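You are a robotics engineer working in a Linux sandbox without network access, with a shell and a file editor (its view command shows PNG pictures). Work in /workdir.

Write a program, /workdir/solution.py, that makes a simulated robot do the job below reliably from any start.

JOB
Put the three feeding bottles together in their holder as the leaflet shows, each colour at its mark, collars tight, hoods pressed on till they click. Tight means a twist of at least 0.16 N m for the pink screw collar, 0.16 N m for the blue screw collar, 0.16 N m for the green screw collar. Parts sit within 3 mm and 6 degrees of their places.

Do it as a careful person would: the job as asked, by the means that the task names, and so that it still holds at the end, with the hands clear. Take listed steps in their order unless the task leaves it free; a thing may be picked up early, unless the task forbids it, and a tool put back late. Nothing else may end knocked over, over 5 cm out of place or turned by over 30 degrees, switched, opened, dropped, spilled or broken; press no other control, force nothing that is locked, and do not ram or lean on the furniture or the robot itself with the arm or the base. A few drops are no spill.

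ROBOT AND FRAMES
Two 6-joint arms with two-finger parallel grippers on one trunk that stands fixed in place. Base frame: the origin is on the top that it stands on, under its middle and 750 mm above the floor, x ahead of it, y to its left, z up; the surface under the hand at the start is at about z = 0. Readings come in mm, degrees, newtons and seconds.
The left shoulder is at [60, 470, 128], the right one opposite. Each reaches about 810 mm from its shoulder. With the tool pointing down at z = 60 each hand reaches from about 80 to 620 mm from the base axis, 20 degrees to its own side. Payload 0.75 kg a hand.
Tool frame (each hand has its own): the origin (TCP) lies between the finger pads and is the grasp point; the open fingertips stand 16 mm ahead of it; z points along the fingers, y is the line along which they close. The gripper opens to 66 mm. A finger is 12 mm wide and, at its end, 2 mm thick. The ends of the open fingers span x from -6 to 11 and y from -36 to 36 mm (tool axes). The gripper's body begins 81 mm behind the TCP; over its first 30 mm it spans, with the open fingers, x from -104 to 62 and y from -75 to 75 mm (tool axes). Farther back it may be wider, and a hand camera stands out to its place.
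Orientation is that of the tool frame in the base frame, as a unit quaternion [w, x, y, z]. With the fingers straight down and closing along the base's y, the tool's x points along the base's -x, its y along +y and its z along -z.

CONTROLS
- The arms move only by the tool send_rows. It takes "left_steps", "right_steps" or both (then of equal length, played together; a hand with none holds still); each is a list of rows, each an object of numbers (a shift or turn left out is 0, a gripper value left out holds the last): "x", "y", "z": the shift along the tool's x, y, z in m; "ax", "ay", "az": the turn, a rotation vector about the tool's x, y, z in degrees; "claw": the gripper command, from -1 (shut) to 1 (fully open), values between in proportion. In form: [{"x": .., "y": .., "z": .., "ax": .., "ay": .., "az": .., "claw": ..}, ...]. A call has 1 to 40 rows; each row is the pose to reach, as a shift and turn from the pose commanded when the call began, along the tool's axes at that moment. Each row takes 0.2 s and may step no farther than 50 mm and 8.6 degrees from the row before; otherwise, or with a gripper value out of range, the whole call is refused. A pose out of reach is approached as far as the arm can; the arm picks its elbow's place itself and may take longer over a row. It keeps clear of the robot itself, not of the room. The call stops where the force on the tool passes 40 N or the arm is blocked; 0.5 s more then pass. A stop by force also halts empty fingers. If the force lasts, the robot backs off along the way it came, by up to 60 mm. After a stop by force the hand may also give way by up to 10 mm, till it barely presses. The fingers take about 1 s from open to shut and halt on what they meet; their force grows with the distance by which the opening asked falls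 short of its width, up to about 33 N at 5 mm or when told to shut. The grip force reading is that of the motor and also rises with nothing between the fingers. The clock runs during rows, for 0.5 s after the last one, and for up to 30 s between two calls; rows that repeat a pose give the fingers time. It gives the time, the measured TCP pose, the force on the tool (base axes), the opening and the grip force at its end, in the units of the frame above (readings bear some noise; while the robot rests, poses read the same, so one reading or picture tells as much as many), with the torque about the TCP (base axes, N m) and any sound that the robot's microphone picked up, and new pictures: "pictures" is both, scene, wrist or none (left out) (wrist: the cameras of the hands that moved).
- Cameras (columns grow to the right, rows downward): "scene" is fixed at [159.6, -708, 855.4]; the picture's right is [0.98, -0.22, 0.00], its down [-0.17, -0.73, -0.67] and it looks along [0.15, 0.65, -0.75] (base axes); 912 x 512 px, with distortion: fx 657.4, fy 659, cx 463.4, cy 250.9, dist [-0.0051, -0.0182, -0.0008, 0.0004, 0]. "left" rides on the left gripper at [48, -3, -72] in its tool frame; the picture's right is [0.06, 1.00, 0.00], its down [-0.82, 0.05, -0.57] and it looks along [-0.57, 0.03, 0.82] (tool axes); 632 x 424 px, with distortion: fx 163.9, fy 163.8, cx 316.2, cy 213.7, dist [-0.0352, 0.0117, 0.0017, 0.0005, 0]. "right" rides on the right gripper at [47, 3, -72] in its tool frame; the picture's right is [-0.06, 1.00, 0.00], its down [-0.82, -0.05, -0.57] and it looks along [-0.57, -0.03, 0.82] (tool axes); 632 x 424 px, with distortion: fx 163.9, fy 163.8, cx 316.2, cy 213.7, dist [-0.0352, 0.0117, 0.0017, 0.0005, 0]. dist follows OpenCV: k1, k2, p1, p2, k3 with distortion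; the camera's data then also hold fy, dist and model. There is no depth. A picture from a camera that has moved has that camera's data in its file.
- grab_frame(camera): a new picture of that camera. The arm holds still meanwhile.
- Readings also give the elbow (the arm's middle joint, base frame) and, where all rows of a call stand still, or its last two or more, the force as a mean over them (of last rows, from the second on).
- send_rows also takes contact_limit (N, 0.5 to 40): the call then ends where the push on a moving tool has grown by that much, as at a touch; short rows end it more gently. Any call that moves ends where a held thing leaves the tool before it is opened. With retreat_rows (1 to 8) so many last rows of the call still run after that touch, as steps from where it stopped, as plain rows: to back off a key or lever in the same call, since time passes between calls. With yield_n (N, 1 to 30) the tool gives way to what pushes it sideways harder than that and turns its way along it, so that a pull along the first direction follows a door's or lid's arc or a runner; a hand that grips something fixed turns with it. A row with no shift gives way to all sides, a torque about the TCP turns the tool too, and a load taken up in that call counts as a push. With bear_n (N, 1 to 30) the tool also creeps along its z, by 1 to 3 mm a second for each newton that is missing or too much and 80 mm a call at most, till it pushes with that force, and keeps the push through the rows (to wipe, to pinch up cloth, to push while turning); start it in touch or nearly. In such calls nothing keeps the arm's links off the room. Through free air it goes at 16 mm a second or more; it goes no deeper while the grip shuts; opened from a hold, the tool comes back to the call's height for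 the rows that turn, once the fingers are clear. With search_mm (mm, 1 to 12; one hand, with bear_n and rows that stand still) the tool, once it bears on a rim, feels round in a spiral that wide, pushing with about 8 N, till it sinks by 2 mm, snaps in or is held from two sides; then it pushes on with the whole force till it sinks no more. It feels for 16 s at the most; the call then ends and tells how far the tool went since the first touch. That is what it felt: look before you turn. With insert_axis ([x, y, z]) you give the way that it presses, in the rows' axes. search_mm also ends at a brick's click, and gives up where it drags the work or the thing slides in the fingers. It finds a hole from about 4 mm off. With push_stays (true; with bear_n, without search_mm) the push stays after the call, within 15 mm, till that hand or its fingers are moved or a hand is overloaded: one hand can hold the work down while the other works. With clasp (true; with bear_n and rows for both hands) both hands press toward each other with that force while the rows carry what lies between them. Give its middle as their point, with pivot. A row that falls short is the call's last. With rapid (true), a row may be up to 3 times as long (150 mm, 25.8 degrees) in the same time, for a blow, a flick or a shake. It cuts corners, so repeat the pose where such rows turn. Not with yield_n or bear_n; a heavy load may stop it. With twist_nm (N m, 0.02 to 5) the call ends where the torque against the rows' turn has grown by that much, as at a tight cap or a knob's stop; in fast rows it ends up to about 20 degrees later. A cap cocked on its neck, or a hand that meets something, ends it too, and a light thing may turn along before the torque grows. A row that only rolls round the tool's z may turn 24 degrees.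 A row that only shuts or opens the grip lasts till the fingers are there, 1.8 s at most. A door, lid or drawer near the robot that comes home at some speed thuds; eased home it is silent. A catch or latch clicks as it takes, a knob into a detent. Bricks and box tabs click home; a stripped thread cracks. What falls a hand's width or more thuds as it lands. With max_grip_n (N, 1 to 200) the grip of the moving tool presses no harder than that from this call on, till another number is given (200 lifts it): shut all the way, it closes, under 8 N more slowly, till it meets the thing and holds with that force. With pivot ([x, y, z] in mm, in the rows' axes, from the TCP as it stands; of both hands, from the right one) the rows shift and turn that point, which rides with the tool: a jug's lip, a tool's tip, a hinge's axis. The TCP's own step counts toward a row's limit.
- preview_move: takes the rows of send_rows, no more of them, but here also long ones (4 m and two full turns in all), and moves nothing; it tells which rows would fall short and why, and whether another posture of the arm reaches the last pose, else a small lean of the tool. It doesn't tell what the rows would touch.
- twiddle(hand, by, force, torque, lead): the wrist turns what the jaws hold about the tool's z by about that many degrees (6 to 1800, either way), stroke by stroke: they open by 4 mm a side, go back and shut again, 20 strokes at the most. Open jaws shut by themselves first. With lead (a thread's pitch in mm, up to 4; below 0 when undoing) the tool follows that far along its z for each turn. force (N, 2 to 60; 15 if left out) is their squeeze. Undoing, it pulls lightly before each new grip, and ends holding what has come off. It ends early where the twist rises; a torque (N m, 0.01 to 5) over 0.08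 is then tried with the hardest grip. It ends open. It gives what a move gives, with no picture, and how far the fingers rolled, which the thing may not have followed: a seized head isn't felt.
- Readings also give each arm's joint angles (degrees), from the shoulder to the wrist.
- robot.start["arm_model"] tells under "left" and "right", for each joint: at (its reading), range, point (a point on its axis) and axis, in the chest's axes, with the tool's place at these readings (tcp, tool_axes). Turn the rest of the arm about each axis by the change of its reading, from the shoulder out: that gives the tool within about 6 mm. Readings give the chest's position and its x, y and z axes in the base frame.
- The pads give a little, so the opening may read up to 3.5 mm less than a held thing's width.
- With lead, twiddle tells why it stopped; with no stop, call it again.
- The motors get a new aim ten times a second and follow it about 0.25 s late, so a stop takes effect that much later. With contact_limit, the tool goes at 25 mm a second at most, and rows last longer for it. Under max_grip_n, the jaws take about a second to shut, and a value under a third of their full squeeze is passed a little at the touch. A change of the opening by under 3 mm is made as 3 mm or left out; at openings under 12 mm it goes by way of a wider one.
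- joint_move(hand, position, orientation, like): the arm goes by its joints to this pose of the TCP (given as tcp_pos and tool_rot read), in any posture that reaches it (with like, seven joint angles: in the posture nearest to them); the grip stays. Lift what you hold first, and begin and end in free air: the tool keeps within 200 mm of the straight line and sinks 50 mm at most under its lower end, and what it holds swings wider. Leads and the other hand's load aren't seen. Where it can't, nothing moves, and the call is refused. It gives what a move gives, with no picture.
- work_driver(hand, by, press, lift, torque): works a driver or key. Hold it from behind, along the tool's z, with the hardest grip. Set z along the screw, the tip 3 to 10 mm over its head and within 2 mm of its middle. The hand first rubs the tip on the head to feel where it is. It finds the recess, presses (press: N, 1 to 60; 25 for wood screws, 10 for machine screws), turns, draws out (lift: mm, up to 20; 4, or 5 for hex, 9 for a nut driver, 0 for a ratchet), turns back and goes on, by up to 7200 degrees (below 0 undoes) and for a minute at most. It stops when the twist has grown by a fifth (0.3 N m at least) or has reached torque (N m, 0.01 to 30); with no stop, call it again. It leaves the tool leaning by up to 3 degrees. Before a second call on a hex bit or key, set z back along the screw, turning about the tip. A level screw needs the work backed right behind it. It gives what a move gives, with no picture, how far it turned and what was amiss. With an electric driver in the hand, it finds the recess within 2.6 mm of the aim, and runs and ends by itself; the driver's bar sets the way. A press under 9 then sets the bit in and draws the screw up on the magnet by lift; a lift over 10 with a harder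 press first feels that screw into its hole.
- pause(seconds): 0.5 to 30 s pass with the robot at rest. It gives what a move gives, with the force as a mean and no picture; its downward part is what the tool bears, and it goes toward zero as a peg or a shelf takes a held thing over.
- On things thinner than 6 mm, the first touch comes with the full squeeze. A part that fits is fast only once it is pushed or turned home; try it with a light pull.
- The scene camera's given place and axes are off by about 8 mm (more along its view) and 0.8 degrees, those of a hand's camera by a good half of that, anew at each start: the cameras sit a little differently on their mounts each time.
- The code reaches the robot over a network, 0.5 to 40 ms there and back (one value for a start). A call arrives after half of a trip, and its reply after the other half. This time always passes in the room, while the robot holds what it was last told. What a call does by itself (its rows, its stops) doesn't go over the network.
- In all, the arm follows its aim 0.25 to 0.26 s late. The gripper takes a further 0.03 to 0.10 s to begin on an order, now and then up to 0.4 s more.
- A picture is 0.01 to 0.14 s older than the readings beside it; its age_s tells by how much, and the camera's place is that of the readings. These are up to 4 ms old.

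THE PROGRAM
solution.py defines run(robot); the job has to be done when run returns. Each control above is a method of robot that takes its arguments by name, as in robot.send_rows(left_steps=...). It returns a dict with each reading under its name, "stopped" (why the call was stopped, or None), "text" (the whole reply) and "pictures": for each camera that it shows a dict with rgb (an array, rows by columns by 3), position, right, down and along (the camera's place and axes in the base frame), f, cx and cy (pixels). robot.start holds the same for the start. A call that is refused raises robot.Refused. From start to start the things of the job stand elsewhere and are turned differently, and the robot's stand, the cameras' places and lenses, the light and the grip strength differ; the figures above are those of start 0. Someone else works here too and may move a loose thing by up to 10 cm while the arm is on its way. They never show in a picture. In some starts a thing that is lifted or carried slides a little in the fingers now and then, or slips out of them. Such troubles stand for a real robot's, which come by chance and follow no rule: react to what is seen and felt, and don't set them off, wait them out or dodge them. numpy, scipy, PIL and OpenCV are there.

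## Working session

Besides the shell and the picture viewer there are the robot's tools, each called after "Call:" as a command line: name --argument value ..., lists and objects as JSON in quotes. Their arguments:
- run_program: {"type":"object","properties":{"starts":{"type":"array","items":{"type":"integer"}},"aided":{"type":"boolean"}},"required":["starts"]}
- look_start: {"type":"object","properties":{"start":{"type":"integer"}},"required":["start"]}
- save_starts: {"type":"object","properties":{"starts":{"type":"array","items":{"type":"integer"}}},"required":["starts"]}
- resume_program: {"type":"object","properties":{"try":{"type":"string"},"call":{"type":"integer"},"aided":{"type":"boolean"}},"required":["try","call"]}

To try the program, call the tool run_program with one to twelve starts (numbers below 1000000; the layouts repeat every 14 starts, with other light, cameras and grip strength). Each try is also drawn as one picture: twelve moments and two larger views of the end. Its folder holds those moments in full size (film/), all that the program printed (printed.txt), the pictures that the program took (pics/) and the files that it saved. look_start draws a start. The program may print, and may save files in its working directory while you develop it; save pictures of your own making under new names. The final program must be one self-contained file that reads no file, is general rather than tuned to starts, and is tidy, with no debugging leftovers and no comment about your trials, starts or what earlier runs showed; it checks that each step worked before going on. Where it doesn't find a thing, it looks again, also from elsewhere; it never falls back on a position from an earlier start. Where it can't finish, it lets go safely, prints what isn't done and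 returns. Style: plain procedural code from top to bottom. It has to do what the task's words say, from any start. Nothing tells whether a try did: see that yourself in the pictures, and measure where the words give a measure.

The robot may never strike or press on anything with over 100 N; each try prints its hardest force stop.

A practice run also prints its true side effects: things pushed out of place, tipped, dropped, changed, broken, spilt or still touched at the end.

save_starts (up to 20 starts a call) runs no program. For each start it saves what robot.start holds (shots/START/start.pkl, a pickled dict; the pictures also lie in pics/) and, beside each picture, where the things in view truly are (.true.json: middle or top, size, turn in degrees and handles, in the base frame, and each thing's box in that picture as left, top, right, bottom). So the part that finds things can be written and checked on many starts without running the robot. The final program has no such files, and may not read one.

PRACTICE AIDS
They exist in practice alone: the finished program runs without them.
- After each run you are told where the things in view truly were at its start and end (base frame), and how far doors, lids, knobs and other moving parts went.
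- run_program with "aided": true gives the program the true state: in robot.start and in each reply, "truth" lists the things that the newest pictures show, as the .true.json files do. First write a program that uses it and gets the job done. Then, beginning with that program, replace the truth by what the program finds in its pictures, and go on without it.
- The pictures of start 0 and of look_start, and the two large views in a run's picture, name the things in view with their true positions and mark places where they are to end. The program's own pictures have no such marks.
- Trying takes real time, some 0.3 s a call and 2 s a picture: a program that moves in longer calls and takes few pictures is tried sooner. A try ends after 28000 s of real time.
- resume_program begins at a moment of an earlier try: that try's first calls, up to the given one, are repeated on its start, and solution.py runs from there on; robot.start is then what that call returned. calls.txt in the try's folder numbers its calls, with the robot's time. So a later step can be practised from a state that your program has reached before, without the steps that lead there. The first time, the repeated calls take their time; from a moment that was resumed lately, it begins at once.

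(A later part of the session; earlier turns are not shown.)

```bash
cd /workdir && cat src/a_motion.py src/b_vision.py
```

```text
import functools
import itertools

import cv2
import numpy as np
from scipy.spatial.transform import Rotation

HANDS = ('left', 'right')
UP = np.array([0.0, 0.0, 1.0])
DOWN = np.diag([-1.0, 1.0, -1.0])
# The gripper's widest opening, and how far the fingertips stand ahead of the TCP (mm).
FULL_OPENING, FINGERTIP = 66.0, 16.0

# The arm at zero readings: the step to each joint (mm), then to the TCP.
LINKS = np.array([[0, 0, 0], [0, 0, 0], [59.55, 0, 300], [0, 0, 200], [0, 0, 100], [0, 0, 104.7], [0, 0, 95.1]], float)
# The joint readings that plans keep within, a few degrees short of the joints' ends.
JOINT_LOW = np.array([-168, -98, 12, -120, 8, -168.0])
JOINT_HIGH = np.array([168, 65, 172, 120, 120, 168.0])
# A first guess at how far friction keeps each joint behind its aim (degrees).
FRICTION = np.array([0.15, 0.48, 0.4, 0.13, 0.21, 0.15])

# So many setbacks in a row end the job.
PATIENCE = 10

robot = None
reading = {}
arms = {}
scene = {}


# ---------------------------------------------------------------- geometry

def turn(vector):
    """Rotation matrix of a rotation vector given in degrees."""
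    return cv2.Rodrigues(np.radians(np.asarray(vector, float)))[0]


def turn_vector(matrix):
    return Rotation.from_matrix(matrix).as_rotvec(degrees=True)


def unit(vector):
    return vector / np.maximum(np.linalg.norm(vector, axis=-1, keepdims=True), 1e-9)


def length(vector):
    return float(np.linalg.norm(vector))


def wrap(angle):
    return (angle + 180.0) % 360.0 - 180.0


def ramp(value, zero, one):
    return np.clip((value - zero) / (one - zero), 0.0, 1.0)


def swing(a, b):
    """The shortest rotation that takes direction a to direction b."""
    axis = np.cross(a, b)
    if length(axis) < 1e-9:
        return np.eye(3) if a @ b > 0 else turn(180 * unit(np.cross(a, [0.3, 0.9, 0.1])))
    return turn(unit(axis) * np.degrees(np.arctan2(length(axis), a @ b)))


def angle_between(a, b):
    return float(np.degrees(np.arctan2(length(np.cross(a, b)), a @ b)))


def downward(yaw):
    """Tool straight down, its camera looking along the given heading."""
    return turn([0, 0, yaw]) @ DOWN


def yaw_of(rot):
    return float(np.degrees(np.arctan2(-rot[0, 1], rot[1, 1])))


# ---------------------------------------------------------------- kinematics

def chain(hand, q):
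    """TCP position and rotation, and each joint's point and axis."""
    arm = arms[hand]
    place, rot, points, axes = arm['shoulder'], np.eye(3), [], []
    for k, axis in enumerate(arm['axes']):
        place = place + rot @ LINKS[k]
        points.append(place)
        axes.append(rot @ axis)
        rot = rot @ turn(axis * q[k])
    return place + rot @ LINKS[6], rot, np.array(points), np.array(axes)


def solve_joints(hand, place, rot):
    """Joint angles (elbow up, wrist bent down) for a TCP pose; None if out of reach."""
    arm = arms[hand]
    side = arm['axes'][0][2]
    wrist = place - rot[:, 2] * (LINKS[5, 2] + LINKS[6, 2]) - arm['shoulder']
    upper, fore = length(LINKS[2]), LINKS[3, 2] + LINKS[4, 2]
    bend = (wrist @ wrist - upper ** 2 - fore ** 2) / (2 * upper * fore)
    if abs(bend) > 0.9995:
        return None
    bend = np.arccos(bend)
    kink = np.arctan2(LINKS[2, 0], LINKS[2, 2])
    lean = np.arctan2(np.hypot(wrist[0], wrist[1]), wrist[2]) - np.arctan2(fore * np.sin(bend), upper + fore * np.cos(bend))
    pan, shoulder, elbow = np.degrees([np.arctan2(wrist[1], wrist[0]), lean - kink, bend + kink])
    local = (turn([0, 0, pan]) @ turn([0, shoulder + elbow, 0])).T @ rot
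    twist, pitch, roll = np.degrees([np.arctan2(local[1, 2], local[0, 2]), np.arccos(np.clip(local[2, 2], -1, 1)),
                                     np.arctan2(local[2, 1], -local[2, 0])])
    return np.array([side * pan, shoulder, elbow, side * twist, pitch, side * roll])


def joints_for(hand, place, rot, slack=0.0):
    """The readings at which the calibrated TCP has this pose; None if it can't."""
    q = solve_joints(hand, np.asarray(place, float), rot)
    if q is None:
        return None
    q = q - arms[hand]['offsets']
    return q if np.all((q > JOINT_LOW - slack) & (q < JOINT_HIGH + slack)) else None


def read_pose(hand, state):
    w, x, y, z = state[hand + '_tool_rot']
    return np.array(state[hand + '_tcp_pos'], float), Rotation.from_quat([x, y, z, w]).as_matrix()


def read_joints(hand, state):
    """Joint readings, refined by the TCP reading, which has finer steps."""
    q = np.delete(np.array(state[hand + '_joint angles'], float), 2)
    fine = solve_joints(hand, *read_pose(hand, state))
    return fine if fine is not None and np.abs(fine - q).max() < 0.3 else q


def tool_pose(hand):
    """Where the tool truly is, by the calibration."""
    return chain(hand, read_joints(hand, reading) + arms[hand]['offsets'])[:2]


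# ---------------------------------------------------------------- motion

def lead(arm, q):
    """How far the joints' aim has to be ahead of them, against sag and friction."""
    stretch = ramp(q[1], -15.0, 35.0)
    sag = np.array([0, 0.15 + 0.75 * stretch, -0.6, 0, 1.2, 0])
    return arm['rubbing'] * arm['friction'] * [1, 1 + 0.4 * stretch, 1, 1, 1, 1] - sag


def note_lag(arm, turned, short, reversal):
    """Learn from how far the joints turned and fell short: their friction, and how hard each now leans on it."""
    if np.abs(turned[:5]).max() < 4:
        arm['friction'] = np.clip(arm['friction'] + 0.035 * np.clip(short, -0.5, 0.5) * reversal, 0.5 * FRICTION, 2 * FRICTION)
    arm['rubbing'] = np.clip(arm['rubbing'] + short / arm['friction'] * ramp(np.abs(turned), 2.0, 0.0), -1, 1)


def row_between(start, end):
    shift = start[1].T @ (end[0] - start[0]) / 1000
    return dict(zip(('x', 'y', 'z', 'ax', 'ay', 'az'), map(float, np.r_[shift, turn_vector(start[1].T @ end[1])])))


def send(hand, rows, **options):
    """Send rows, counting the clicks that are heard and noting a part that gets lost. Tells why they were stopped, if so."""
    reading.update(robot.send_rows(**{hand + '_steps': rows}, **options))
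    scene['clicks'] += any(line.startswith('heard') and ('snap' in line or 'click' in line) for line in reading['text'].splitlines())
    held, stopped = arms[hand]['held'], reading['stopped'] or ''
    if held and (reading[hand + '_grip_width'] < 0.6 * held['width'] or 'left the tool' in stopped):
        arms[hand]['held'], scene['missed_at'] = None, tool_pose(hand)[0]
        raise Trouble('the %s has slipped out of the %s hand' % (held['kind'], hand))
    return stopped


def path_to(start, end, step, spin=6.0):
    shift, rotation = end[0] - start[0], turn_vector(end[1] @ start[1].T)
    count = int(max(1, np.ceil(length(shift) / step), np.ceil(length(rotation) / spin)))
    return [(start[0] + shift * k / count, turn(rotation * k / count) @ start[1]) for k in range(1, count + 1)]


def claw_for(opening):
    return float(np.clip(2 * opening / FULL_OPENING - 1, -1, 1))


def follow(hand, poses, opening=None, **options):
    """Run the tool through these poses, one row each. Tells whether a touch that was felt for ended it."""
    arm = arms[hand]
    targets = [joints_for(hand, *pose, slack=10) for pose in poses]
    if any(q is None for q in targets):
        raise Trouble('the %s hand cannot reach %s' % (hand, np.round(poses[-1][0])))
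    while targets:
        start = last = read_joints(hand, reading)
        origin = aim = chain(hand, start + lead(arm, start))[:2]
        rubbed, rows = arm['rubbing'], []
        while targets and len(rows) < 32:
            q, earlier = targets.pop(0), aim
            arm['rubbing'] = np.clip(arm['rubbing'] + (q - last) / 0.08, -1, 1)
            last, aim = q, chain(hand, q + lead(arm, q))[:2]
            rows += [row_between(origin, pose) for pose in path_to(earlier, aim, 48.0, 8.3)]
        rows = rows + [dict(rows[-1])] * 2
        if opening is not None:
            rows[0]['claw'] = claw_for(opening)
        stopped = send(hand, rows, **options)
        if not stopped:
            now = read_joints(hand, reading)
            note_lag(arm, now - start, last - now, (arm['rubbing'] - rubbed) * (not options))
        if stopped and not (options and 'as was asked' in stopped):
            raise Trouble('the %s hand was %s' % (hand, stopped))
        if stopped:
            return True
    return False


def move(hand, place, rot, step=35.0, **options):
    return follow(hand, path_to(tool_pose(hand), (np.asarray(place, float), rot), step), **options)


def swing_path(hand, start, end):
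    """The straight way between two poses, turning the way round that the wrist allows."""
    first, last = (solve_joints(hand, *pose) for pose in (start, end))
    if first is None or joints_for(hand, *end) is None:
        raise Trouble('the %s hand cannot reach %s' % (hand, np.round(end[0])))
    count = int(max(1, np.ceil(length(end[0] - start[0]) / 40), np.ceil(np.abs(last - first).max() / 7.5)))
    poses = []
    for share in np.arange(1, count + 1) / count:
        between = chain(hand, first + share * (last - first))
        straight = start[0] + share * (end[0] - start[0])
        poses.append(between[:2] if joints_for(hand, straight, between[1]) is None else (straight, between[1]))
    return poses


def swing_to(hand, place, rot, **options):
    follow(hand, swing_path(hand, tool_pose(hand), (place, rot)), **options)


def settle(hand, place, rot, within=0.8, tries=4):
    """Correct the tool's pose until it is within so many mm and degrees of the aim."""
    earlier = np.inf
    for _ in range(tries):
        now = tool_pose(hand)
        error = length((now[0] - place) * [1, 1, 0.6])
        if error < within and length(turn_vector(now[1] @ rot.T)) < within:
            return
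        if error > max(4, 0.7 * earlier) and length(reading[hand + '_force']) > 16:
            raise Trouble('the %s hand is held up on its way' % hand)
        earlier = error
        move(hand, place, rot)


def ease_to(hand, place, rot):
    """Go slowly to a pose, or until a touch. Tells whether the way was free."""
    for _ in range(2):
        if not move(hand, place, rot, 5, contact_limit=9) or length(tool_pose(hand)[0] - place) < 4:
            return length(tool_pose(hand)[0] - place) < 12
    return False


def grip(hand, opening, force=200):
    send(hand, [{'claw': claw_for(opening)}], max_grip_n=force)
    return reading[hand + '_grip_width']


class Trouble(Exception):
    pass


def set_up(the_robot):
    global robot
    robot = the_robot
    scene.update(holder=None, loose=[], stacks={colour: [] for colour in COLOURS}, holes=[], mats=None, area=None,
                 missed_at=np.array([280.0, 0.0, 0.0]), mishaps=[], patience=PATIENCE, clicks=0)
    reading.clear()
    reading.update(robot.start)
    for hand in HANDS:
        model = robot.start['arm_model'][hand]
        side = np.sign(model['axis'][0][2])
        axes = np.array([[0, 0, side], [0, 1, 0], [0, 1, 0], [0, 0, side], [0, 1, 0], [0, 0, side]], float)
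        arms[hand] = {'shoulder': np.array(robot.start['chest position']) + model['point'][1], 'axes': axes,
                      'offsets': np.zeros(6), 'friction': FRICTION, 'rubbing': np.zeros(6), 'whites': [], 'held': None}
        mount = compose(invert(read_pose(hand, robot.start)), camera_reading(robot.start['pictures'][hand]))
        arms[hand].update(read_mount=mount, mount=mount, mount_error=np.zeros(6), fingers=None)


# ---------------------------------------------------------------- what the things look like

COLOURS = ('pink', 'blue', 'green')
# For each tint: its hues (middle, half width, fading) and the saturations from which it begins and fully counts.
TINTS = {'pink': (332, 17, 14, 0.10, 0.19), 'blue': (209, 16, 13, 0.10, 0.19), 'green': (137, 24, 19, 0.10, 0.19),
         'pale pink': (335, 28, 12, 0.035, 0.08), 'pale blue': (215, 28, 20, 0.05, 0.11), 'pale green': (126, 42, 18, 0.035, 0.08),
         'amber': (39, 7, 6, 0.22, 0.35), 'cream': (55, 10, 6, 0.08, 0.16)}

# Outlines (radius, height) of the round parts, from the axis at the foot round the outside to the top.
PROFILES = {
    'bottle': [(0, 0), (21, 0), (25.6, 4.5), (25.6, 87), (24, 91), (19.9, 99), (19.9, 112), (16.3, 112), (16.3, 98), (0, 98)],
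    'tube': [(0, 0), (2.5, 0), (4.9, 1.7), (4.9, 45.5), (15.8, 55.1), (15.8, 60.1), (19.5, 60.1), (19.5, 62), (8, 62), (8, 69), (5.6, 74),
             (0, 74)],
    'teat': [(0, 20), (11, 10), (12, 0), (19.4, 0), (19.4, 2), (14.4, 2), (14.4, 12), (12, 16.7), (5.3, 25.8), (5.3, 29), (5.7, 34.5),
             (5, 37.5), (0, 39)],
    'collar': [(16, 16.5), (21.2, 16.5), (21.2, 0), (25.1, 0), (25.1, 17.8), (24, 18.8), (20.3, 18.8), (20.3, 24.4), (19.7, 25.1),
               (14.8, 25.1), (16, 16.5)],
    'hood': [(0, 38), (20, 20), (21, 0), (23.6, 0), (23.6, 18.7), (22.4, 27.6), (18.8, 36.6), (11.1, 41.8), (0, 42.5)],
}
HEIGHTS = {kind: max(z for _, z in profile) for kind, profile in PROFILES.items()}
RADII = {kind: max(r for r, _ in profile) for kind, profile in PROFILES.items()}

# The holder in its own frame: x runs from the pink pocket to the green one.
POCKETS = {colour: np.array([82.0 * (k - 1), 6.0, 0.0]) for k, colour in enumerate(COLOURS)}
PLATE, POCKET_INNER, POCKET_OUTER, POCKET_TOP = (124.9, 47.0, 9.9), 26.3, 31.8, 32.3
DISC_RADIUS, MARK_HEIGHT, BAR_OFFSET, BAR_HALF = 22.0, 11.0, -42.0, (24.8, 6.8)

# Edges of the finger on the tool's +y side, y counted from its pad: two points and the way out of the finger.
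FINGER_EDGES = [((7.35, 1.05, 16), (12.5, 12.9, -10), (1, 0, 0)), ((7.35, 0.05, 16), (-2.75, 0.05, 16), (0, -1, 0)),
                ((-2.75, 0.05, 16), (-19.6, 4.6, -30), (0, -1, 0))]


# ---------------------------------------------------------------- pictures

def to_pixels(view, points):
    """Pixels of points given in the camera's frame."""
    lens = view['lens']
    k1, k2, p1, p2, k3 = lens['dist']
    depth = np.maximum(points[..., 2], 1e-3)
    x, y = points[..., 0] / depth, points[..., 1] / depth
    r = np.minimum(x * x + y * y, 12.0)
    scale = 1 + r * (k1 + r * (k2 + r * k3))
    return np.stack([lens['f'] * (x * scale + 2 * p1 * x * y + p2 * (r + 2 * x * x)) + lens['cx'],
                     lens['fy'] * (y * scale + p1 * (r + 2 * y * y) + 2 * p2 * x * y) + lens['cy']], -1)


def project(view, points):
    place, rot = view['camera']
    return to_pixels(view, (points - place) @ rot)


def rays_through(view, pixels):
    lens = view['lens']
    matrix = np.array([[lens['f'], 0, lens['cx']], [0, lens['fy'], lens['cy']], [0, 0, 1]])
    flat = cv2.undistortPointsIter(np.asarray(pixels, float).reshape(-1, 1, 2), matrix, np.array(lens['dist'], float),
                                   None, None, (cv2.TERM_CRITERIA_COUNT, 15, 0)).reshape(-1, 2)
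    return unit(np.c_[flat, np.ones(len(flat))] @ view['camera'][1].T)


def at_height(view, ray, height):
    """Where a ray from the camera meets the level of that height."""
    eye = view['camera'][0]
    return eye + ray * (height - eye[2]) / min(ray[2], -1e-3)
< truncated lines 342-396 >
...t = arms[view['hand']]['mount']
    near, far = np.array(FINGER_EDGES[0][:2], float), np.array(FINGER_EDGES[2][:2], float)
    for side in (-1, 1):
        corners = np.array([far[1], far[0], FINGER_EDGES[1][0], near[0], near[1]]) + [0, view['opening'] / 2, 0]
        pixels = to_pixels(view, (corners * [1, side, 1] - place) @ rot)
        border = shape[1] * (side + 1) / 2
        below = pixels[0] + unit(pixels[0] - pixels[1]) * shape[0]
        outline = np.vstack([below, pixels, [border, pixels[-1, 1] + 20], [border, below[1]]])
        cv2.fillPoly(mask, [np.round(outline).astype(np.int32)], 1)
    mask[int(0.8 * shape[0]):] = 1
    return cv2.dilate(mask, np.ones((5, 5), np.uint8))


def true_colours(hand, rgb):
    """A picture, white balanced, with the colour put back that its brightest spots have lost."""
    image = cv2.GaussianBlur(rgb.astype(np.float32) / 255, (0, 0), 0.6)
    thin = image[:image.shape[0] // 2:2, ::2].reshape(-1, 3)
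    pale = thin[(thin.min(1) > 0.55) & (thin.max(1) < 0.95) & (np.ptp(thin, axis=1) < 0.16 * thin.max(1))]
    if len(pale) > 300:
        bright = pale[pale.sum(1) >= np.median(pale.sum(1))]
        arms[hand]['whites'].append(np.median(bright / bright.mean(1, keepdims=True), axis=0))
    balanced = image / np.median(arms[hand]['whites'] or [np.ones(3)], axis=0)
    value, faded = balanced.max(2, keepdims=True), ramp(image.max(2, keepdims=True), 0.88, 1.0)
    return (value - (value - balanced) * ramp(image, 0.995, 0.965) * (1 + 0.7 * faded)).astype(np.float32)


def make_view(hand, picture, opening):
    """A hand camera's picture with where it was taken from."""
    image = true_colours(hand, picture['rgb'])
    tool = compose(camera_reading(picture), invert(arms[hand]['read_mount']))
    q = solve_joints(hand, *tool)
    view = {'hand': hand, 'joints': read_joints(hand, reading) if q is None else q, 'opening': opening, 'image': image,
            'lens': {key: picture[key] for key in ('f', 'fy', 'cx', 'cy', 'dist')}}
    view['mask'] = finger_mask(view, image.shape[:2])
    aim_view(view)
    return view


def look(hand):
    return make_view(hand, robot.grab_frame(camera=hand)['pictures'][hand], reading[hand + '_grip_width'])


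# ---------------------------------------------------------------- outlines

def tint_of(thing):
    return {'tube': 'cream', 'teat': 'amber', 'bottle': 'pale %s' % thing['colour']}.get(thing['kind'], thing['colour'])


def middle_of(thing):
    return thing['place'] + thing['rot'][:, 2] * HEIGHTS.get(thing['kind'], 0) / 2


def crosses(profile, starts, ways, near, far):
    """Which rays (in a round part's frame) meet its surface between the parameters near and far."""
    (r0, z0), (r1, z1) = np.array(profile[:-1], float).T, np.array(profile[1:], float).T
    z1 = np.where(z1 == z0, z0 + 0.01, z1)
    slope = (r1 - r0) / (z1 - z0)
    x, y, z = (starts[:, k:k + 1] for k in range(3))
    dx, dy, dz = (ways[:, k:k + 1] for k in range(3))
    radius, growth = r0 + slope * (z - z0), slope * dz
    a = dx * dx + dy * dy - growth * growth + 1e-12
    b, c = x * dx + y * dy - radius * growth, x * x + y * y - radius * radius
    square = b * b - a * c
    hit = np.zeros(square.shape, bool)
    for sign in (-1, 1):
        s = (-b + sign * np.sqrt(np.abs(square))) / a
        hit |= (square > 0) & (s > near) & (s < far) & ((z + s * dz - z0) * (z + s * dz - z1) <= 0)
    return hit.any(1)


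def round_outline(thing, eye):
    """Points on the edges that a round part shows to the eye (all in the part's frame)."""
    profile = np.array(PROFILES[thing['kind']], float)
    runs = np.diff(profile, axis=0)
    faces = unit(np.c_[runs[:, 1], -runs[:, 0]])
    distance, bearing = max(np.hypot(eye[0], eye[1]), 1e-3), np.arctan2(eye[1], eye[0])
    spots = []
    for k, (radius, height) in enumerate(profile[:-1]):
        if radius > 0:
            around = np.linspace(0, 2 * np.pi, int(np.clip(3 * radius, 20, 64)), endpoint=False)
            toward = np.c_[distance * np.cos(around) - radius, np.full(len(around), eye[2] - height)]
            if faces[k - 1, 0] * faces[k, 1] - faces[k - 1, 1] * faces[k, 0] > 0:
                front = [toward @ faces[k - 1] > 0, toward @ faces[k] > 0]
                sharp = faces[k - 1] @ faces[k] < 0.5
                for a in np.flatnonzero((front[0] != front[1]) | (front[0] & sharp)):
                    spots.append((radius, height, around[a], *unit(faces[k - 1] + faces[k]), 0, 0, front[0][a] == front[1][a]))
        if faces[k, 0] > 0.05:
            cosine = (radius - faces[k, 1] * (eye[2] - height) / faces[k, 0]) / distance
            count = int(np.ceil(length(runs[k]) / 3))
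            for share in (np.arange(count) + 0.5) / count if abs(cosine) < 1 else []:
                for side in (-1, 1):
                    spots.append((*(profile[k] + share * runs[k]), side * np.arccos(cosine), *faces[k], *runs[k], 0))
    radius, height, around, out_r, out_z, run_r, run_z, crease = np.array(spots, float).T
    outward = np.c_[np.cos(around + bearing), np.sin(around + bearing), 0 * around]
    points = outward * radius[:, None] + height[:, None] * UP
    along = np.where((run_z == 0)[:, None], np.cross(UP, outward), outward * run_r[:, None] + run_z[:, None] * UP)
    bulge, sight = outward * out_r[:, None] + out_z[:, None] * UP, unit(eye - points)
    normals = unit(np.cross(along, sight))
    normals *= np.where((normals * bulge).sum(1) < 0, -1, 1)[:, None]
    beside = points + np.where(crease[:, None] > 0, bulge, normals) * 0.4
    keep = ~crosses(profile, beside, sight, 0.0, 1e4)
    inner = (crease > 0) | crosses(profile, beside, sight, -1e4, 0.0)
    return points[keep], normals[keep], np.full(keep.sum(), tint_of(thing)), inner[keep]


def holder_outline(eye):
    """Points on the edges that the holder shows to the eye (all in the holder's frame)."""
    around = np.linspace(0, 2 * np.pi, 32, endpoint=False)
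    ring = np.c_[np.cos(around), np.sin(around), 0 * around]
    pieces = []

    def box(middle, half, counts, tint):
        for axis in (0, 1):
            for side in (-1, 1):
                points = np.tile(middle, (counts[axis], 1))
                points[:, axis] += side * half[axis]
                points[:, 1 - axis] += np.linspace(-1, 1, counts[axis]) * (half[1 - axis] - 5)
                pieces.append((points, np.tile(side * np.eye(3)[axis], (counts[axis], 1)), tint, False))

    box(PLATE[2] * UP, PLATE, (12, 36), 'white')
    for colour, pocket in POCKETS.items():
        box(pocket + [0, BAR_OFFSET, MARK_HEIGHT], BAR_HALF, (3, 9), colour)
        pieces.append((pocket + ring * DISC_RADIUS + MARK_HEIGHT * UP, ring, colour, False))
        pieces.append((pocket + ring * POCKET_INNER + POCKET_TOP * UP, -ring, 'white', True))
        pieces.append((pocket + ring * POCKET_OUTER + POCKET_TOP * UP, ring, 'white', True))
    points, normals = np.vstack([p[0] for p in pieces]), np.vstack([p[1] for p in pieces])
    tints, inner = (np.concatenate([np.full(len(p[0]), p[k]) for p in pieces]) for k in (2, 3))
    sight = unit(eye - points)
    keep = (tints != 'white') | inner | ((sight * normals).sum(1) < 0)
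    for pocket in POCKETS.values():
        wall = [(POCKET_OUTER + 2, 12), (POCKET_OUTER + 2, POCKET_TOP), (POCKET_INNER - 1.5, POCKET_TOP), (POCKET_INNER - 1.5, 12)]
        keep &= inner | ~crosses(wall, points - pocket, sight, 0.0, 1e4)
    sideways = unit(np.cross(np.cross(UP, normals), sight))
    return points[keep], sideways[keep], tints[keep], inner[keep]


def finger_outline(opening, eye):
    """Points on the fingers' edges, in the tool's frame."""
    points, normals = [], []
    for side in (-1, 1):
        for start, end, out in np.array(FINGER_EDGES, float):
            spots = (start + np.linspace(0.2, 0.85, 10)[:, None] * (end - start) + [0, opening / 2, 0]) * [1, side, 1]
            across = unit(np.cross((end - start) * [1, side, 1], eye - spots))
            points.append(spots)
            normals.append(across * np.sign(across @ (out * [1, side, 1]))[:, None])
    points = np.vstack(points)
    return points, np.vstack(normals), np.full(len(points), 'dark'), np.zeros(len(points), bool)


def hidden(points, eye, others):
    """Which points lie behind one of the other parts."""
    behind = np.zeros(len(points), bool)
    sight = unit(eye - points)
    for other in others:
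        if other['kind'] in PROFILES:
            offset = middle_of(other) - points
            close = np.linalg.norm(np.cross(offset, sight), axis=1) < np.hypot(HEIGHTS[other['kind']] / 2, 28)
            if close.any():
                fat = [(r + 1.2 * (r > 0), z) for r, z in PROFILES[other['kind']]]
                behind[close] |= crosses(fat, (points[close] - other['place']) @ other['rot'], sight[close] @ other['rot'], 2.5, 1e4)
    return behind


# ---------------------------------------------------------------- fitting outlines to pictures

def find_edges(view, thing, reach, others=()):
    """For each visible outline point, the three likeliest picture edges within reach (px) across it."""
    eye = view['camera'][0]
    squash = thing.get('squash', 1.0)
    local = (eye - thing['place']) @ thing['rot'] / squash
    if thing['kind'] == 'holder':
        points, normals, tints, inner = holder_outline(local)
    elif thing['kind'] == 'fingers':
        points, normals, tints, inner = finger_outline(view['opening'], local)
    else:
        points, normals, tints, inner = round_outline(thing, local)
    points, normals = thing['place'] + points * squash @ thing['rot'].T, normals / squash @ thing['rot'].T
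    pixels = project(view, points)
    keep = ((points - eye) @ view['camera'][1][:, 2] > 12) & ~hidden(points, eye, others) & (points[:, 2] > thing.get('sunk', -99))
    keep &= sample(view['mask'], pixels) == 0
    keep &= burnt_out(sample(view['image'], pixels + 2.0 * np.array([[[1, 1]], [[1, -1]], [[-1, 1]], [[-1, -1]]])), thing).min(0) < 0.5
    seen = keep[~inner].mean() if (~inner).any() else 0.0
    if reach > 4 or length(local) > 330:
        keep &= ~inner
    if keep.sum() < 8:
        return None
    points, normals, tints, inner, pixels = (array[keep] for array in (points, normals, tints, inner, pixels))
    slopes = np.stack([project(view, points + 0.01 * step) - pixels for step in np.eye(3)], -1) * 100
    tangent = np.einsum('nij,nj->ni', slopes, np.cross(normals, eye - points))
    across = unit(np.c_[tangent[:, 1], -tangent[:, 0]])
    across *= np.sign(np.einsum('ni,nij,nj->n', across, slopes, normals))[:, None]

    steps = np.arange(-reach - 3, reach + 3.01, 0.5)
    spots = pixels[:, None] + steps[None, :, None] * across[:, None]
    colours = sample(view['image'], spots)
    contrast = np.linalg.norm(np.roll(colours, 2, 1) - np.roll(colours, -2, 1), axis=2)
    match = np.zeros(contrast.shape)
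    for tint in set(tints):
        match[tints == tint] = matching(colours[tints == tint], tint)
    strength = contrast / (contrast + 0.08 * (0.3 + colours.max(2)))
    inside, outside = np.roll(np.maximum(match, 0.7 * burnt_out(colours, thing)), 4, 1), np.roll(match, -4, 1)
    scores = ramp(strength, 0.25, 0.75) * inside * np.where(inner[:, None], 0.3, 1 - 0.7 * outside)
    scores *= (contrast >= np.roll(contrast, 1, 1)) & (contrast > np.roll(contrast, -1, 1)) & (np.abs(steps) <= reach)
    scores *= sample(view['mask'], spots) == 0
    best, row = np.clip(np.argsort(-scores, axis=1)[:, :3], 1, len(steps) - 2), np.arange(len(pixels))[:, None]
    before, peak, after = (contrast[row, best + k] for k in (-1, 0, 1))
    offsets = steps[best] + np.clip(0.25 * (before - after) / np.minimum(before - 2 * peak + after, -1e-6), -0.25, 0.25)
    pull = np.einsum('ni,nij->nj', across, slopes)
    return {'pixels': pixels, 'offsets': offsets, 'scores': scores[row, best], 'inner': inner, 'seen': seen,
            'jacobian': np.c_[pull, np.radians(np.cross(points - middle_of(thing), pull))]}


def weigh_edges(edges, step, spread):
    """Information and gradient that the edges give on a step (mm, degrees) of the thing, and its support."""
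    jacobian = edges['jacobian']
    misses = edges['offsets'] - (jacobian @ step)[:, None]
    weights = edges['scores'] * np.exp(-0.5 * (misses / spread) ** 2)
    weights /= weights.sum(1, keepdims=True) + 0.12
    weight = weights.sum(1)
    miss = (weights * misses).sum(1) / np.maximum(weight, 1e-9)
    outer = ~edges['inner']
    support = weight[outer].mean() if outer.any() else 0.0
    weight = np.where(outer, weight, 0.5 * weight) * min(1.0, 30 / len(weight)) / (0.5 * spread) ** 2
    # Blur makes a whole outline look a little wider or narrower: leave that out.
    jacobian = np.c_[jacobian, outer]
    information, gradient = jacobian.T @ (jacobian * weight[:, None]), jacobian.T @ (weight * miss)
    share = information[:6, 6] / (information[6, 6] + 1 / 0.25 ** 2)
    return information[:6, :6] - np.outer(share, information[6, :6]), gradient[:6] - share * gradient[6], support


def shifted(thing, step):
    rotation, middle = turn(step[3:]), middle_of(thing)
    return dict(thing, place=middle + step[:3] + rotation @ (thing['place'] - middle), rot=rotation @ thing['rot'])


def difference(thing, other):
    """The step that takes one pose of a thing to another."""
    if thing['kind'] in PROFILES:
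        return np.r_[middle_of(other) - middle_of(thing), turn_vector(swing(thing['rot'][:, 2], other['rot'][:, 2]))]
    return np.r_[other['place'] - thing['place'], turn_vector(other['rot'] @ thing['rot'].T)]


def doubt(across, up, tilt, spin=1.0, frame=np.eye(3)):
    """Prior information on a pose, from its standard deviations (mm, degrees) along a frame's axes."""
    both = np.kron(np.eye(2), frame)
    return both @ np.diag(1.0 / np.hstack([np.ones(2) * across, up, np.ones(2) * tilt, spin]) ** 2) @ both.T


def fit(thing, views, prior, reach=8, others=(), expected=None):
    """Move a thing until its outline lies on the views' edges. The result tells its support (0 to 1)."""
    expected = expected or thing
    stages = [(r, (r / 2, r / 3, r / 4)) for r in (16, 8) if r <= reach] + [(4, (2, 1.4, 1)), (2.5, (0.9, 0.8, 0.8))]
    for radius, spreads in stages:
        found = [edges for edges in (find_edges(view, thing, radius, others) for view in views) if edges]
        if not found:
            return dict(thing, support=0.0, seen=0.0, information=np.zeros((6, 6)))
        step, home = np.zeros(6), difference(thing, expected)
        for spread in spreads:
            terms = [weigh_edges(edges, step, spread) for edges in found]
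            information = sum(term[0] for term in terms)
            step += np.linalg.solve(information + prior, sum(term[1] for term in terms) + prior @ (home - step))
        thing = shifted(thing, step)
    seen = np.array([edges['seen'] for edges in found]) + 1e-6
    return dict(thing, support=float(np.average([term[2] for term in terms], weights=seen)), seen=float(seen.max()),
                information=information)
```

```bash
cd /workdir && sed -n 60,125p src/b_vision.py; cat src/c_find.py src/d_survey.py
```

```text
def at_height(view, ray, height):
    """Where a ray from the camera meets the level of that height."""
    eye = view['camera'][0]
    return eye + ray * (height - eye[2]) / min(ray[2], -1e-3)


def sample(image, pixels):
    grid = np.clip(pixels, -9, 2000).astype(np.float32).reshape(-1, pixels.shape[-2], 2)
    return cv2.remap(image, grid, None, cv2.INTER_LINEAR, borderMode=cv2.BORDER_REPLICATE).reshape(
        pixels.shape[:-1] + image.shape[2:])


def matching(colours, tint):
    """How well colours fit a tint (0 to 1)."""
    hue, saturation, value = cv2.cvtColor(colours.reshape(1, -1, 3), cv2.COLOR_RGB2HSV).T.reshape((3,) + colours.shape[:-1])
    if tint == 'white':
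        return ramp(saturation, 0.25, 0.12) * ramp(value, 0.35, 0.6)
    if tint == 'dark':
        return ramp(value, 0.42, 0.25)
    middle, width, fading, faint, full = TINTS[tint]
    return ramp(np.abs(wrap(hue - middle)), width + fading, width) * ramp(saturation, faint, full) * ramp(value, 0.1, 0.2)


def burnt_out(colours, thing):
    """How far colours are so bright that the thing could be there unseen (0 to 1). That befalls only the pale vent tubes."""
    return ramp(colours.min(-1), 0.93, 0.97) * (thing['kind'] == 'tube')


def camera_reading(picture):
    u, _, v = np.linalg.svd(np.array([picture['right'], picture['down'], picture['along']], float).T)
    return np.array(picture['position'], float), u @ v


def compose(outer, inner):
    return outer[0] + outer[1] @ inner[0], outer[1] @ inner[1]


def invert(pose):
    return -pose[1].T @ pose[0], pose[1].T


def moved_by(pose, thing):
    """A thing given in a frame, seen from the frame in which that one has this pose."""
    place, rot = compose(pose, (thing['place'], thing['rot']))
    return dict(thing, place=place, rot=rot)


def aim_view(view):
    """Work out where the tool and the camera were, by the present calibration."""
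    hand, q = view['hand'], view['joints']
    view['tool'] = chain(hand, q + arms[hand]['offsets'])[:2]
    view['camera'] = compose(view['tool'], arms[hand]['mount'])


def finger_mask(view, shape):
    """1 where the hand itself, or the picture's border, hides the scene."""
    mask = np.ones(shape, np.uint8)
    mask[2:-2, 2:-2] = 0
    place, rot = arms[view['hand']]['mount']
    near, far = np.array(FINGER_EDGES[0][:2], float), np.array(FINGER_EDGES[2][:2], float)
    for side in (-1, 1):
        corners = np.array([far[1], far[0], FINGER_EDGES[1][0], near[0], near[1]]) + [0, view['opening'] / 2, 0]
        pixels = to_pixels(view, (corners * [1, side, 1] - place) @ rot)
        border = shape[1] * (side + 1) / 2


# ---------------------------------------------------------------- finding things

MAT = 8.0
RESTING_TILTS = {'bottle': (0, 90, 180), 'tube': (0, 75, 180), 'teat': (0, 20, 110), 'collar': (0, 90, 180), 'hood': (0, 90, 180)}
SORTS = [(kind, colour) for kind in ('bottle', 'collar', 'hood') for colour in COLOURS] + [('tube', None), ('teat', None)]


def tilt_of(thing):
    return angle_between(thing['rot'][:, 2], UP)


def on_table(spot):
    """Whether a spot lies in the part of the table that the hands can work on."""
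    return 70 < spot[0] < 530 and abs(spot[1]) < 680


def lowest_of(part):
    radii, heights = np.array(PROFILES[part['kind']], float).T
    rise = part['rot'][2, 2]
    return part['place'][2] + (heights * rise - radii * np.sqrt(max(1 - rise * rise, 0))).min()


def blobs(view, tint):
    """Patches of one colour: the ray through each one's middle, its box and its pixels."""
    found, matches = [], (matching(view['image'], tint) > 0.6) & (view['mask'] == 0)
    value = cv2.max(cv2.max(view['image'][..., 0], view['image'][..., 1]), view['image'][..., 2])
    for brightness in (0.15, 0.62):
        patches = cv2.morphologyEx((matches & (value > brightness)).astype(np.uint8), cv2.MORPH_OPEN, np.ones((2, 2)))
        count, labels, boxes, middles = cv2.connectedComponentsWithStats(patches)
        for k in range(1, count):
            if boxes[k, 4] > 40 and not any(length(middles[k] - blob['middle']) < 2 for blob in found):
                found.append({'middle': middles[k], 'ray': rays_through(view, middles[k])[0], 'box': boxes[k, :4], 'labels': labels, 'label': k})
    return found


def explained(view, blob, tint, known):
    """Whether a patch belongs to one of the known things."""
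    spots, shade = [], tint.split()[-1]
    for thing in known:
        if thing['kind'] == 'holder' and shade in POCKETS:
            spots += [thing['place'] + thing['rot'] @ (POCKETS[shade] + [0, side, MARK_HEIGHT]) for side in (0, BAR_OFFSET)]
        elif thing['kind'] in RESTING_TILTS and tint_of(thing).endswith(shade):
            spots += [thing['place'] + thing['rot'][:, 2] * HEIGHTS[thing['kind']] * share for share in (0.2, 0.5, 0.8)]
    return any(length(np.cross(spot - view['camera'][0], blob['ray'])) < 22 for spot in spots)


def pixel_grid(view, low, high):
    """A grid over a box of the picture, without the pixels that the hand hides."""
    grid = np.stack(np.meshgrid(*np.linspace(low, high, 26).T), -1).reshape(-1, 2)
    return grid[sample(view['mask'], grid) == 0]


def covers(part, view, rays):
    return crosses(PROFILES[part['kind']], ((view['camera'][0] - part['place']) @ part['rot'])[None], rays @ part['rot'], 0.0, 1e4)


def filling(part, views, others=()):
    """How well the part's colour fills its silhouette, and no more than that (0 to 1)."""
    shared, either = 0.0, 1.0
    for view in views:
        eye = view['camera'][0]
        outline = project(view, part['place'] + round_outline(part, (eye - part['place']) @ part['rot'])[0] @ part['rot'].T)
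        grid = pixel_grid(view, outline.min(0), outline.max(0))
        if len(grid):
            rays = rays_through(view, grid)
            colours = sample(view['image'], grid)
            free = ~hidden(eye + rays * length(middle_of(part) - eye), eye, others) & (burnt_out(colours, part) < 0.5)
            match = matching(colours, tint_of(part)) * ramp(colours.max(1), 0.3, 0.45)
            covered = covers(part, view, rays)
            shared, either = shared + (match * covered)[free].sum(), either + np.maximum(match, covered)[free].sum()
    return shared / either


def guess_poses(view, blob, sorts, upright=False):
    """The resting parts whose silhouettes cover a patch best."""
    eye, corner, size = view['camera'][0], blob['box'][:2], blob['box'][2:]
    grid = pixel_grid(view, corner - 0.3 * size.max(), corner + size + 0.3 * size.max())
    ground = at_height(view, blob['ray'], 30)
    if not on_table(ground) or length(ground - eye) > 480:
        return []
    rays, inside = rays_through(view, grid), blob['labels'][tuple(np.round(grid).astype(int).T[::-1])] == blob['label']
    if inside.sum() < 20 or not 18 < np.ptp(rays[inside], axis=0).max() * length(ground - eye) < 190:
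        return []
    guesses = []
    for kind, colour in sorts:
        for tilt in RESTING_TILTS[kind][:1 if upright else None]:
            trials = []
            for heading in range(0, 360, 24 if tilt % 180 else 360):
                part = {'kind': kind, 'colour': colour, 'place': np.zeros(3), 'rot': turn([0, 0, heading]) @ turn([0, tilt, 0])}
                level = middle_of(part)[2] - lowest_of(part) + MAT - 2
                part['place'] = at_height(view, blob['ray'], level) - middle_of(part)
                for _ in range(3):
                    covered = covers(part, view, rays)
                    overlap = (covered & inside).sum() / (covered | inside).sum()
                    if overlap < 0.25:
                        break
                    part['place'] = part['place'] + at_height(view, rays[inside].mean(0), level) - at_height(view, rays[covered].mean(0), level)
                trials.append(dict(part, overlap=overlap))
            guesses += sorted(trials, key=lambda part: -part['overlap'])[:2]
    best = max(part['overlap'] for part in guesses)
    return [part for part in guesses if part['overlap'] > max(0.5, best - 0.1 - 0.15 * (tilt_of(part) < 1))]


def best_views(thing, views, count=6):
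    """The nearest views that show a thing's middle."""
    def shows(view):
        pixel = project(view, middle_of(thing)[None])
        return (middle_of(thing) - view['camera'][0]) @ view['camera'][1][:, 2] > 0 and sample(view['mask'], pixel)[0] == 0
    return sorted(filter(shows, views), key=lambda view: length(view['camera'][0] - middle_of(thing)))[:count]


def find_parts(views, sorts, known, upright=False):
    """All loose parts of these sorts that the views show, besides the known things; the surest first."""
    found = []
    for view in views:
        for tint in sorted({tint_of({'kind': kind, 'colour': colour}) for kind, colour in sorts}):
            alike = [(kind, colour) for kind, colour in sorts if tint_of({'kind': kind, 'colour': colour}) == tint]
            for blob in blobs(view, tint):
                if explained(view, blob, tint, known + [part for part in found if part['score'] > 0.72 and tilt_of(part) < 150]):
                    continue
                for guess in guess_poses(view, blob, alike, upright):
                    prior = doubt(12, 8, 2) if upright else doubt(12, 4, 10)
                    part = fit(guess, [view], prior, 8, known)
                    showing = best_views(part, views)
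                    if part['support'] > 0.4 and len(showing) > 1:
                        part = fit(part, showing, prior, 8, known, guess)
                    if part['support'] > 0.4 and part['seen'] > 0.5:
                        found.append(dict(part, score=(part['support'] + filling(part, showing, known)) / 2))
    distinct = []
    for part in sorted(found, key=lambda part: -part['score'] - 0.05 * (tilt_of(part) < 8)):
        if all(length((middle_of(part) - middle_of(other))[:2]) > 24 for other in distinct):
            distinct.append(part)
    return distinct


def find_holder(view, known=()):
    """The holder, from pairs of its colour marks; None if the view doesn't show it."""
    marks = [(POCKETS[colour], at_height(view, blob['ray'], MARK_HEIGHT)) for colour in COLOURS for blob in blobs(view, colour)]
    best = None
    for pocket, spot in marks:
        for next_pocket, next_spot in marks:
            gap, run = next_pocket[0] - pocket[0], next_spot - spot
            for side in (0, BAR_OFFSET) if gap > 0 and abs(length(run) / gap - 1) < 0.18 else ():
                rot = turn([0, 0, np.degrees(np.arctan2(run[1], run[0]))])
                place = (spot + next_spot) / 2 - rot @ ((pocket + next_pocket) / 2 + [0, side, MARK_HEIGHT])
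                holder = fit({'kind': 'holder', 'colour': None, 'place': place, 'rot': rot}, [view], doubt(15, 12, 4, 8), 8, known)
                if holder['seen'] > 0.4 and holder['support'] > (best['support'] if best else 0.45):
                    best = holder
    return best


# ---------------------------------------------------------------- calibration

def sight(view, landmarks, reach):
    """Measure each landmark that the view shows, and keep its pose as the camera saw it."""
    view['sightings'] = {}
    for k, thing in enumerate(landmarks):
        if best_views(thing, [view]) and length(view['camera'][0] - thing['place']) < 460:
            found = fit(thing, [view], doubt(12, 8, 2, 4), reach, [other for other in landmarks if other is not thing])
            if found['support'] > 0.5 and found['seen'] > 0.4:
                floor = np.diag([0.3, 0.3, 0.3, 0.08, 0.08, 0.08]) ** 2
                information = found['information'] @ np.linalg.inv(np.eye(6) + floor @ found['information'])
                view['sightings'][k] = compose(invert(view['camera']), (found['place'], found['rot'])), information


def sight_fingers(hand, views):
    """Measure the fingers, as the hand's camera sees them against the views' brightest backgrounds."""
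    own, mount = [view for view in views if view['hand'] == hand], arms[hand]['mount']
    grey = np.sort([view['image'][..., 1] for view in own], axis=0)[len(own) * 3 // 4]
    still = dict(own[0], image=cv2.merge([grey] * 3), mask=0 * own[0]['mask'], camera=mount)
    found = fit({'kind': 'fingers', 'colour': None, 'place': np.zeros(3), 'rot': np.eye(3)}, [still], doubt(4, 4, 0.5, 1), 8)
    if found['support'] > 0.6:
        arms[hand]['fingers'] = compose(invert(mount), (found['place'], found['rot'])), found['information']


def calibrate(views, landmarks):
    """Adjust the joints' zeros, the cameras' mounts and the landmarks until all sightings agree."""
    spreads = np.tile([1.0] * 3 + [2.5] * 3 + [3.0] * 3 + [0.4] * 3, 2)
    size = 24 + 6 * len(landmarks)
    for tolerance in (3000, 300, 30, 10, 6, 6):
        errors = np.concatenate([np.r_[arms[hand]['offsets'], arms[hand]['mount_error']] for hand in HANDS])
        matrix, gradient = np.diag(np.r_[spreads ** -2.0, np.full(size - 24, 1e-4)]), np.zeros(size)
        gradient[:24] = -errors / spreads ** 2
        terms = []
        for k, thing in enumerate(landmarks):
            jacobian, level = np.zeros((6, size)), 0.0 if thing['kind'] == 'holder' else MAT
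            jacobian[:, 24 + 6 * k:30 + 6 * k] = np.eye(6)
            miss = np.r_[0, 0, thing['place'][2] - level, turn_vector(swing(UP, thing['rot'][:, 2]))]
            terms.append((jacobian, miss, doubt(1e4, 0.2, 0.05, 1e4) if thing['kind'] == 'holder' else doubt(1e4, 0.7, 0.3, 1)))
        for first, arm in zip((6, 18), (arms[hand] for hand in HANDS)):
            if arm['fingers']:
                jacobian, (place, rot) = np.zeros((6, size)), compose(arm['mount'], arm['fingers'][0])
                jacobian[:, first:first + 6] = np.eye(6)
                jacobian[:3, first + 3:first + 6] = np.radians(np.cross(np.eye(3), place - arm['mount'][0])).T
                terms.append((jacobian, np.r_[place, turn_vector(rot)], arm['fingers'][1]))
        for view in views:
            first = 12 * HANDS.index(view['hand'])
            points, axes = chain(view['hand'], view['joints'] + arms[view['hand']]['offsets'])[2:]
            tool_axes = view['tool'][1].T
            for k, (relative, information) in view['sightings'].items():
                place, rot = compose(view['camera'], relative)
                seen = dict(landmarks[k], place=place, rot=rot)
                jacobian = np.zeros((6, size))
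                jacobian[:, first:first + 12] = np.r_[
                    np.c_[np.radians(np.cross(axes, middle_of(seen) - points)), axes], np.c_[tool_axes, np.zeros((3, 3))],
                    np.c_[np.radians(np.cross(tool_axes, middle_of(seen) - view['camera'][0])), tool_axes]].T
                jacobian[:, 24 + 6 * k:30 + 6 * k] = -np.eye(6)
                terms.append((jacobian, difference(landmarks[k], seen), information))
        for jacobian, miss, information in terms:
            weighted = jacobian.T @ information / (1 + miss @ information @ miss / tolerance)
            matrix += weighted @ jacobian
            gradient -= weighted @ miss
        step = np.linalg.solve(matrix, gradient)
        for hand, error in zip(HANDS, (errors + step[:24]).reshape(2, 12)):
            place, rot = arms[hand]['read_mount']
            arms[hand].update(offsets=error[:6], mount_error=error[6:], mount=(place + error[6:9], turn(error[9:]) @ rot))
        landmarks[:] = [shifted(thing, change) for thing, change in zip(landmarks, step[24:].reshape(-1, 6))]
        for view in views:
            aim_view(view)


def add_landmarks(view, views, landmarks):
    """Take a survey view into the calibration."""
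    views.append(view)
    sight(view, landmarks, 16)
    calibrate(views, landmarks)
    if not any(thing['kind'] == 'holder' for thing in landmarks):
        landmarks += filter(None, [find_holder(view)])
    landmarks += [part for part in find_parts([view], SORTS, landmarks, upright=True) if part['score'] > 0.65
                  and all(tint_of(part) != tint_of(other) or length(part['place'] - other['place']) > 40 for other in landmarks)]
    sight(view, landmarks, 8)
    calibrate(views, landmarks)


def refine_calibration(views, landmarks):
    for _ in range(2):
        for hand in {view['hand'] for view in views}:
            sight_fingers(hand, views)
        for view in views:
            sight(view, landmarks, 8)
        calibrate(views, landmarks)


# ---------------------------------------------------------------- the survey

# Where a hand looks, on its own side: the spot's y, then heading, lean and height of each look.
STATIONS = [(130, [(0, 0, 225), (-70, 0, 215), (-140, 0, 235), (-50, 22, 205), (20, -15, 205), (80, 0, 225), (130, 18, 215)]),
            (310, [(90, 0, 230), (-20, 0, 230)]),
            (470, [(-70, 0, 235), (10, 0, 235), (100, 0, 235), (160, 0, 235)])]
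POST_TOP, POST_HOLE = 46.0, 4.3
CELL, MAP_CORNER = 4.0, np.array([0.0, -720.0])
SURE = 0.6


def side_of(hand):
    return np.sign(arms[hand]['shoulder'][1])


def looking_at(hand, spot, heading, lean, height):
    """The tool pose at that height from which the camera has a spot in full view."""
    rot = turn([0, 0, heading]) @ turn([0, -lean, 0]) @ DOWN
    way, eye = rot @ [-0.3, 0, 1], rot @ arms[hand]['mount'][0]
    return spot - way * (spot[2] - height - eye[2]) / way[2] - eye, rot


def parking(hand):
    return np.array([270.0, 270 * side_of(hand), 240]), downward(-30 * side_of(hand))


def survey_station(hand, x, station, views, landmarks):
    y, looks = station
    for heading, lean, height in looks:
        pose = looking_at(hand, np.array([x, y * side_of(hand), 10.0]), heading * side_of(hand), lean, height)
        if joints_for(hand, *pose) is not None:
            swing_to(hand, *pose, opening=FULL_OPENING)
            add_landmarks(look(hand), views, landmarks)


def note_holes(view):
    """Note the dark holes ringed with white that a view shows: the posts for the vent tubes."""
    value = view['image'][..., 1]
    dark = (value < 0.5 * cv2.dilate(value, np.ones((13, 13), np.uint8))) & (view['mask'] == 0)
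    boxes, middles = cv2.connectedComponentsWithStats(dark.astype(np.uint8))[2:]
    ring = np.array([turn([0, 0, angle])[0] for angle in range(0, 360, 24)])
    for box, middle in zip(boxes[1:], middles[1:]):
        spot = at_height(view, rays_through(view, middle)[0], POST_TOP)
        if 6 <= box[4] < 400 and on_table(spot) and length(spot - view['camera'][0]) < 330:
            size = box[2:4] / np.ptp(project(view, spot + ring * POST_HOLE), axis=0)
            if np.abs(size - 1).max() < 0.4 and matching(sample(view['image'], project(view, spot + ring * 8)), 'white').min() > 0.5:
                same = [hole for hole in scene['holes'] if length(hole[0] - spot) < 6]
                same[0].append(spot) if same else scene['holes'].append([spot])


def map_mats(views):
    """Map the white mats on which the parts lie, and note the area that the job's things take up."""
    grid = np.stack(np.meshgrid(*(np.arange(n) * CELL + low for n, low in zip((150, 360), MAP_CORNER)), [MAT], indexing='ij'), -1)[:, :, 0]
    white, seen = np.zeros(grid.shape[:2]), np.ones(grid.shape[:2])
    for view in views:
        offsets, pixels = grid - view['camera'][0], project(view, grid)
        shown = (sample(view['mask'], pixels) == 0) & (offsets @ view['camera'][1][:, 2] > 50) & (np.linalg.norm(offsets, axis=2) < 430)
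        colours = sample(view['image'], pixels)
        white, seen = white + shown * matching(colours, 'white') * ramp(colours.min(2), 0.45, 0.6), seen + shown
    spots = np.array([middle_of(part)[:2] for part in scene['loose']])
    low, high = scene['area'] = spots.min(0) - 60, spots.max(0) + 60
    off_holder = np.any(np.abs((grid - scene['holder']['place']) @ scene['holder']['rot'])[..., :2] > np.array(PLATE[:2]) + 10, axis=2)
    patches = (white > 0.45 * seen) & off_holder & np.all((grid[..., :2] > low) & (grid[..., :2] < high), axis=2)
    patches = cv2.morphologyEx(patches.astype(np.uint8), cv2.MORPH_OPEN, np.ones((3, 3)))
    scene['mats'] = np.zeros(patches.shape, np.uint8)
    for outline in cv2.findContours(patches, cv2.RETR_EXTERNAL, cv2.CHAIN_APPROX_SIMPLE)[0]:
        if cv2.contourArea(outline) * CELL ** 2 > 100 ** 2:
            cv2.fillConvexPoly(scene['mats'], cv2.convexHull(outline), 1)
    inside, outside = (cv2.distanceTransform(mask, cv2.DIST_L2, 5) for mask in (scene['mats'], 1 - scene['mats']))
    scene['mats'] = np.clip(inside - outside, -99, 99) * CELL


def into_mat(points):
    """How far points lie inside a mat's edge; below 0 outside."""
    cells = np.clip(np.round((points[..., :2] - MAP_CORNER) / CELL).astype(int), 0, np.array(scene['mats'].shape) - 1)
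    return scene['mats'][cells[..., 0], cells[..., 1]]


def fitted_parts():
    return [part for stack in scene['stacks'].values() for part in stack]


def all_things():
    return [scene['holder']] + fitted_parts() + scene['loose']


def without(things, thing):
    return [other for other in things if other is not thing]


def sort_of(part):
    return part['kind'], part['colour']


def lacking(sort):
    """How many parts of a sort are unaccounted for."""
    present = fitted_parts() + scene['loose'] + [arm['held'] for arm in arms.values() if arm['held']]
    return (1 if sort[1] else len(COLOURS)) - sum(sort_of(part) == sort for part in present)


def take_stock(views, least=SURE):
    """Add those of the lacking parts that the views show. Away from the job's area they have to be plainer."""
    known = [thing for thing in all_things() if thing]
    for part in find_parts(views, [sort for sort in SORTS if lacking(sort)], known):
        astray = scene['area'] and length(part['place'][:2] - np.clip(part['place'][:2], *scene['area'])) > 0
        apart = all(length(middle_of(part) - middle_of(other)) > 20 for other in known)
        if part['score'] > max(least, (SURE + 0.1) * bool(astray)) and apart and lacking(sort_of(part)):
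            scene['loose'].append(dict(part, moves=0))


def survey():
    """Look over the table with both hands, calibrate the arms on what they see, and take stock."""
    views, landmarks = [], []
    scene.update(holder=None, loose=[])
    for x in (280, 370, 190):
        for hand, other, stations in (('left', 'right', STATIONS), ('right', 'left', STATIONS[:1])):
            swing_to(other, *parking(other))
            for station in stations:
                survey_station(hand, x, station, views, landmarks)
        refine_calibration(views, landmarks)
        scene['holder'] = next((thing for thing in landmarks if thing['kind'] == 'holder'), None)
        if scene['holder']:
            break
    else:
        scene['patience'] -= PATIENCE // 2
        raise Trouble('the holder is not to be seen')
    take_stock(views)
    landmarks = [scene['holder']] + [part for part in scene['loose'] if tilt_of(part) < 5 and abs(part['place'][2] - MAT) < 3]
    refine_calibration(views, landmarks)
    scene['holder'] = landmarks[0]
    for part in scene['loose']:
        part.update(fit(part, best_views(part, views), doubt(3, 3, 4), 4, without(all_things(), part)))
    for view in views:
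        note_holes(view)
    map_mats(views)
```

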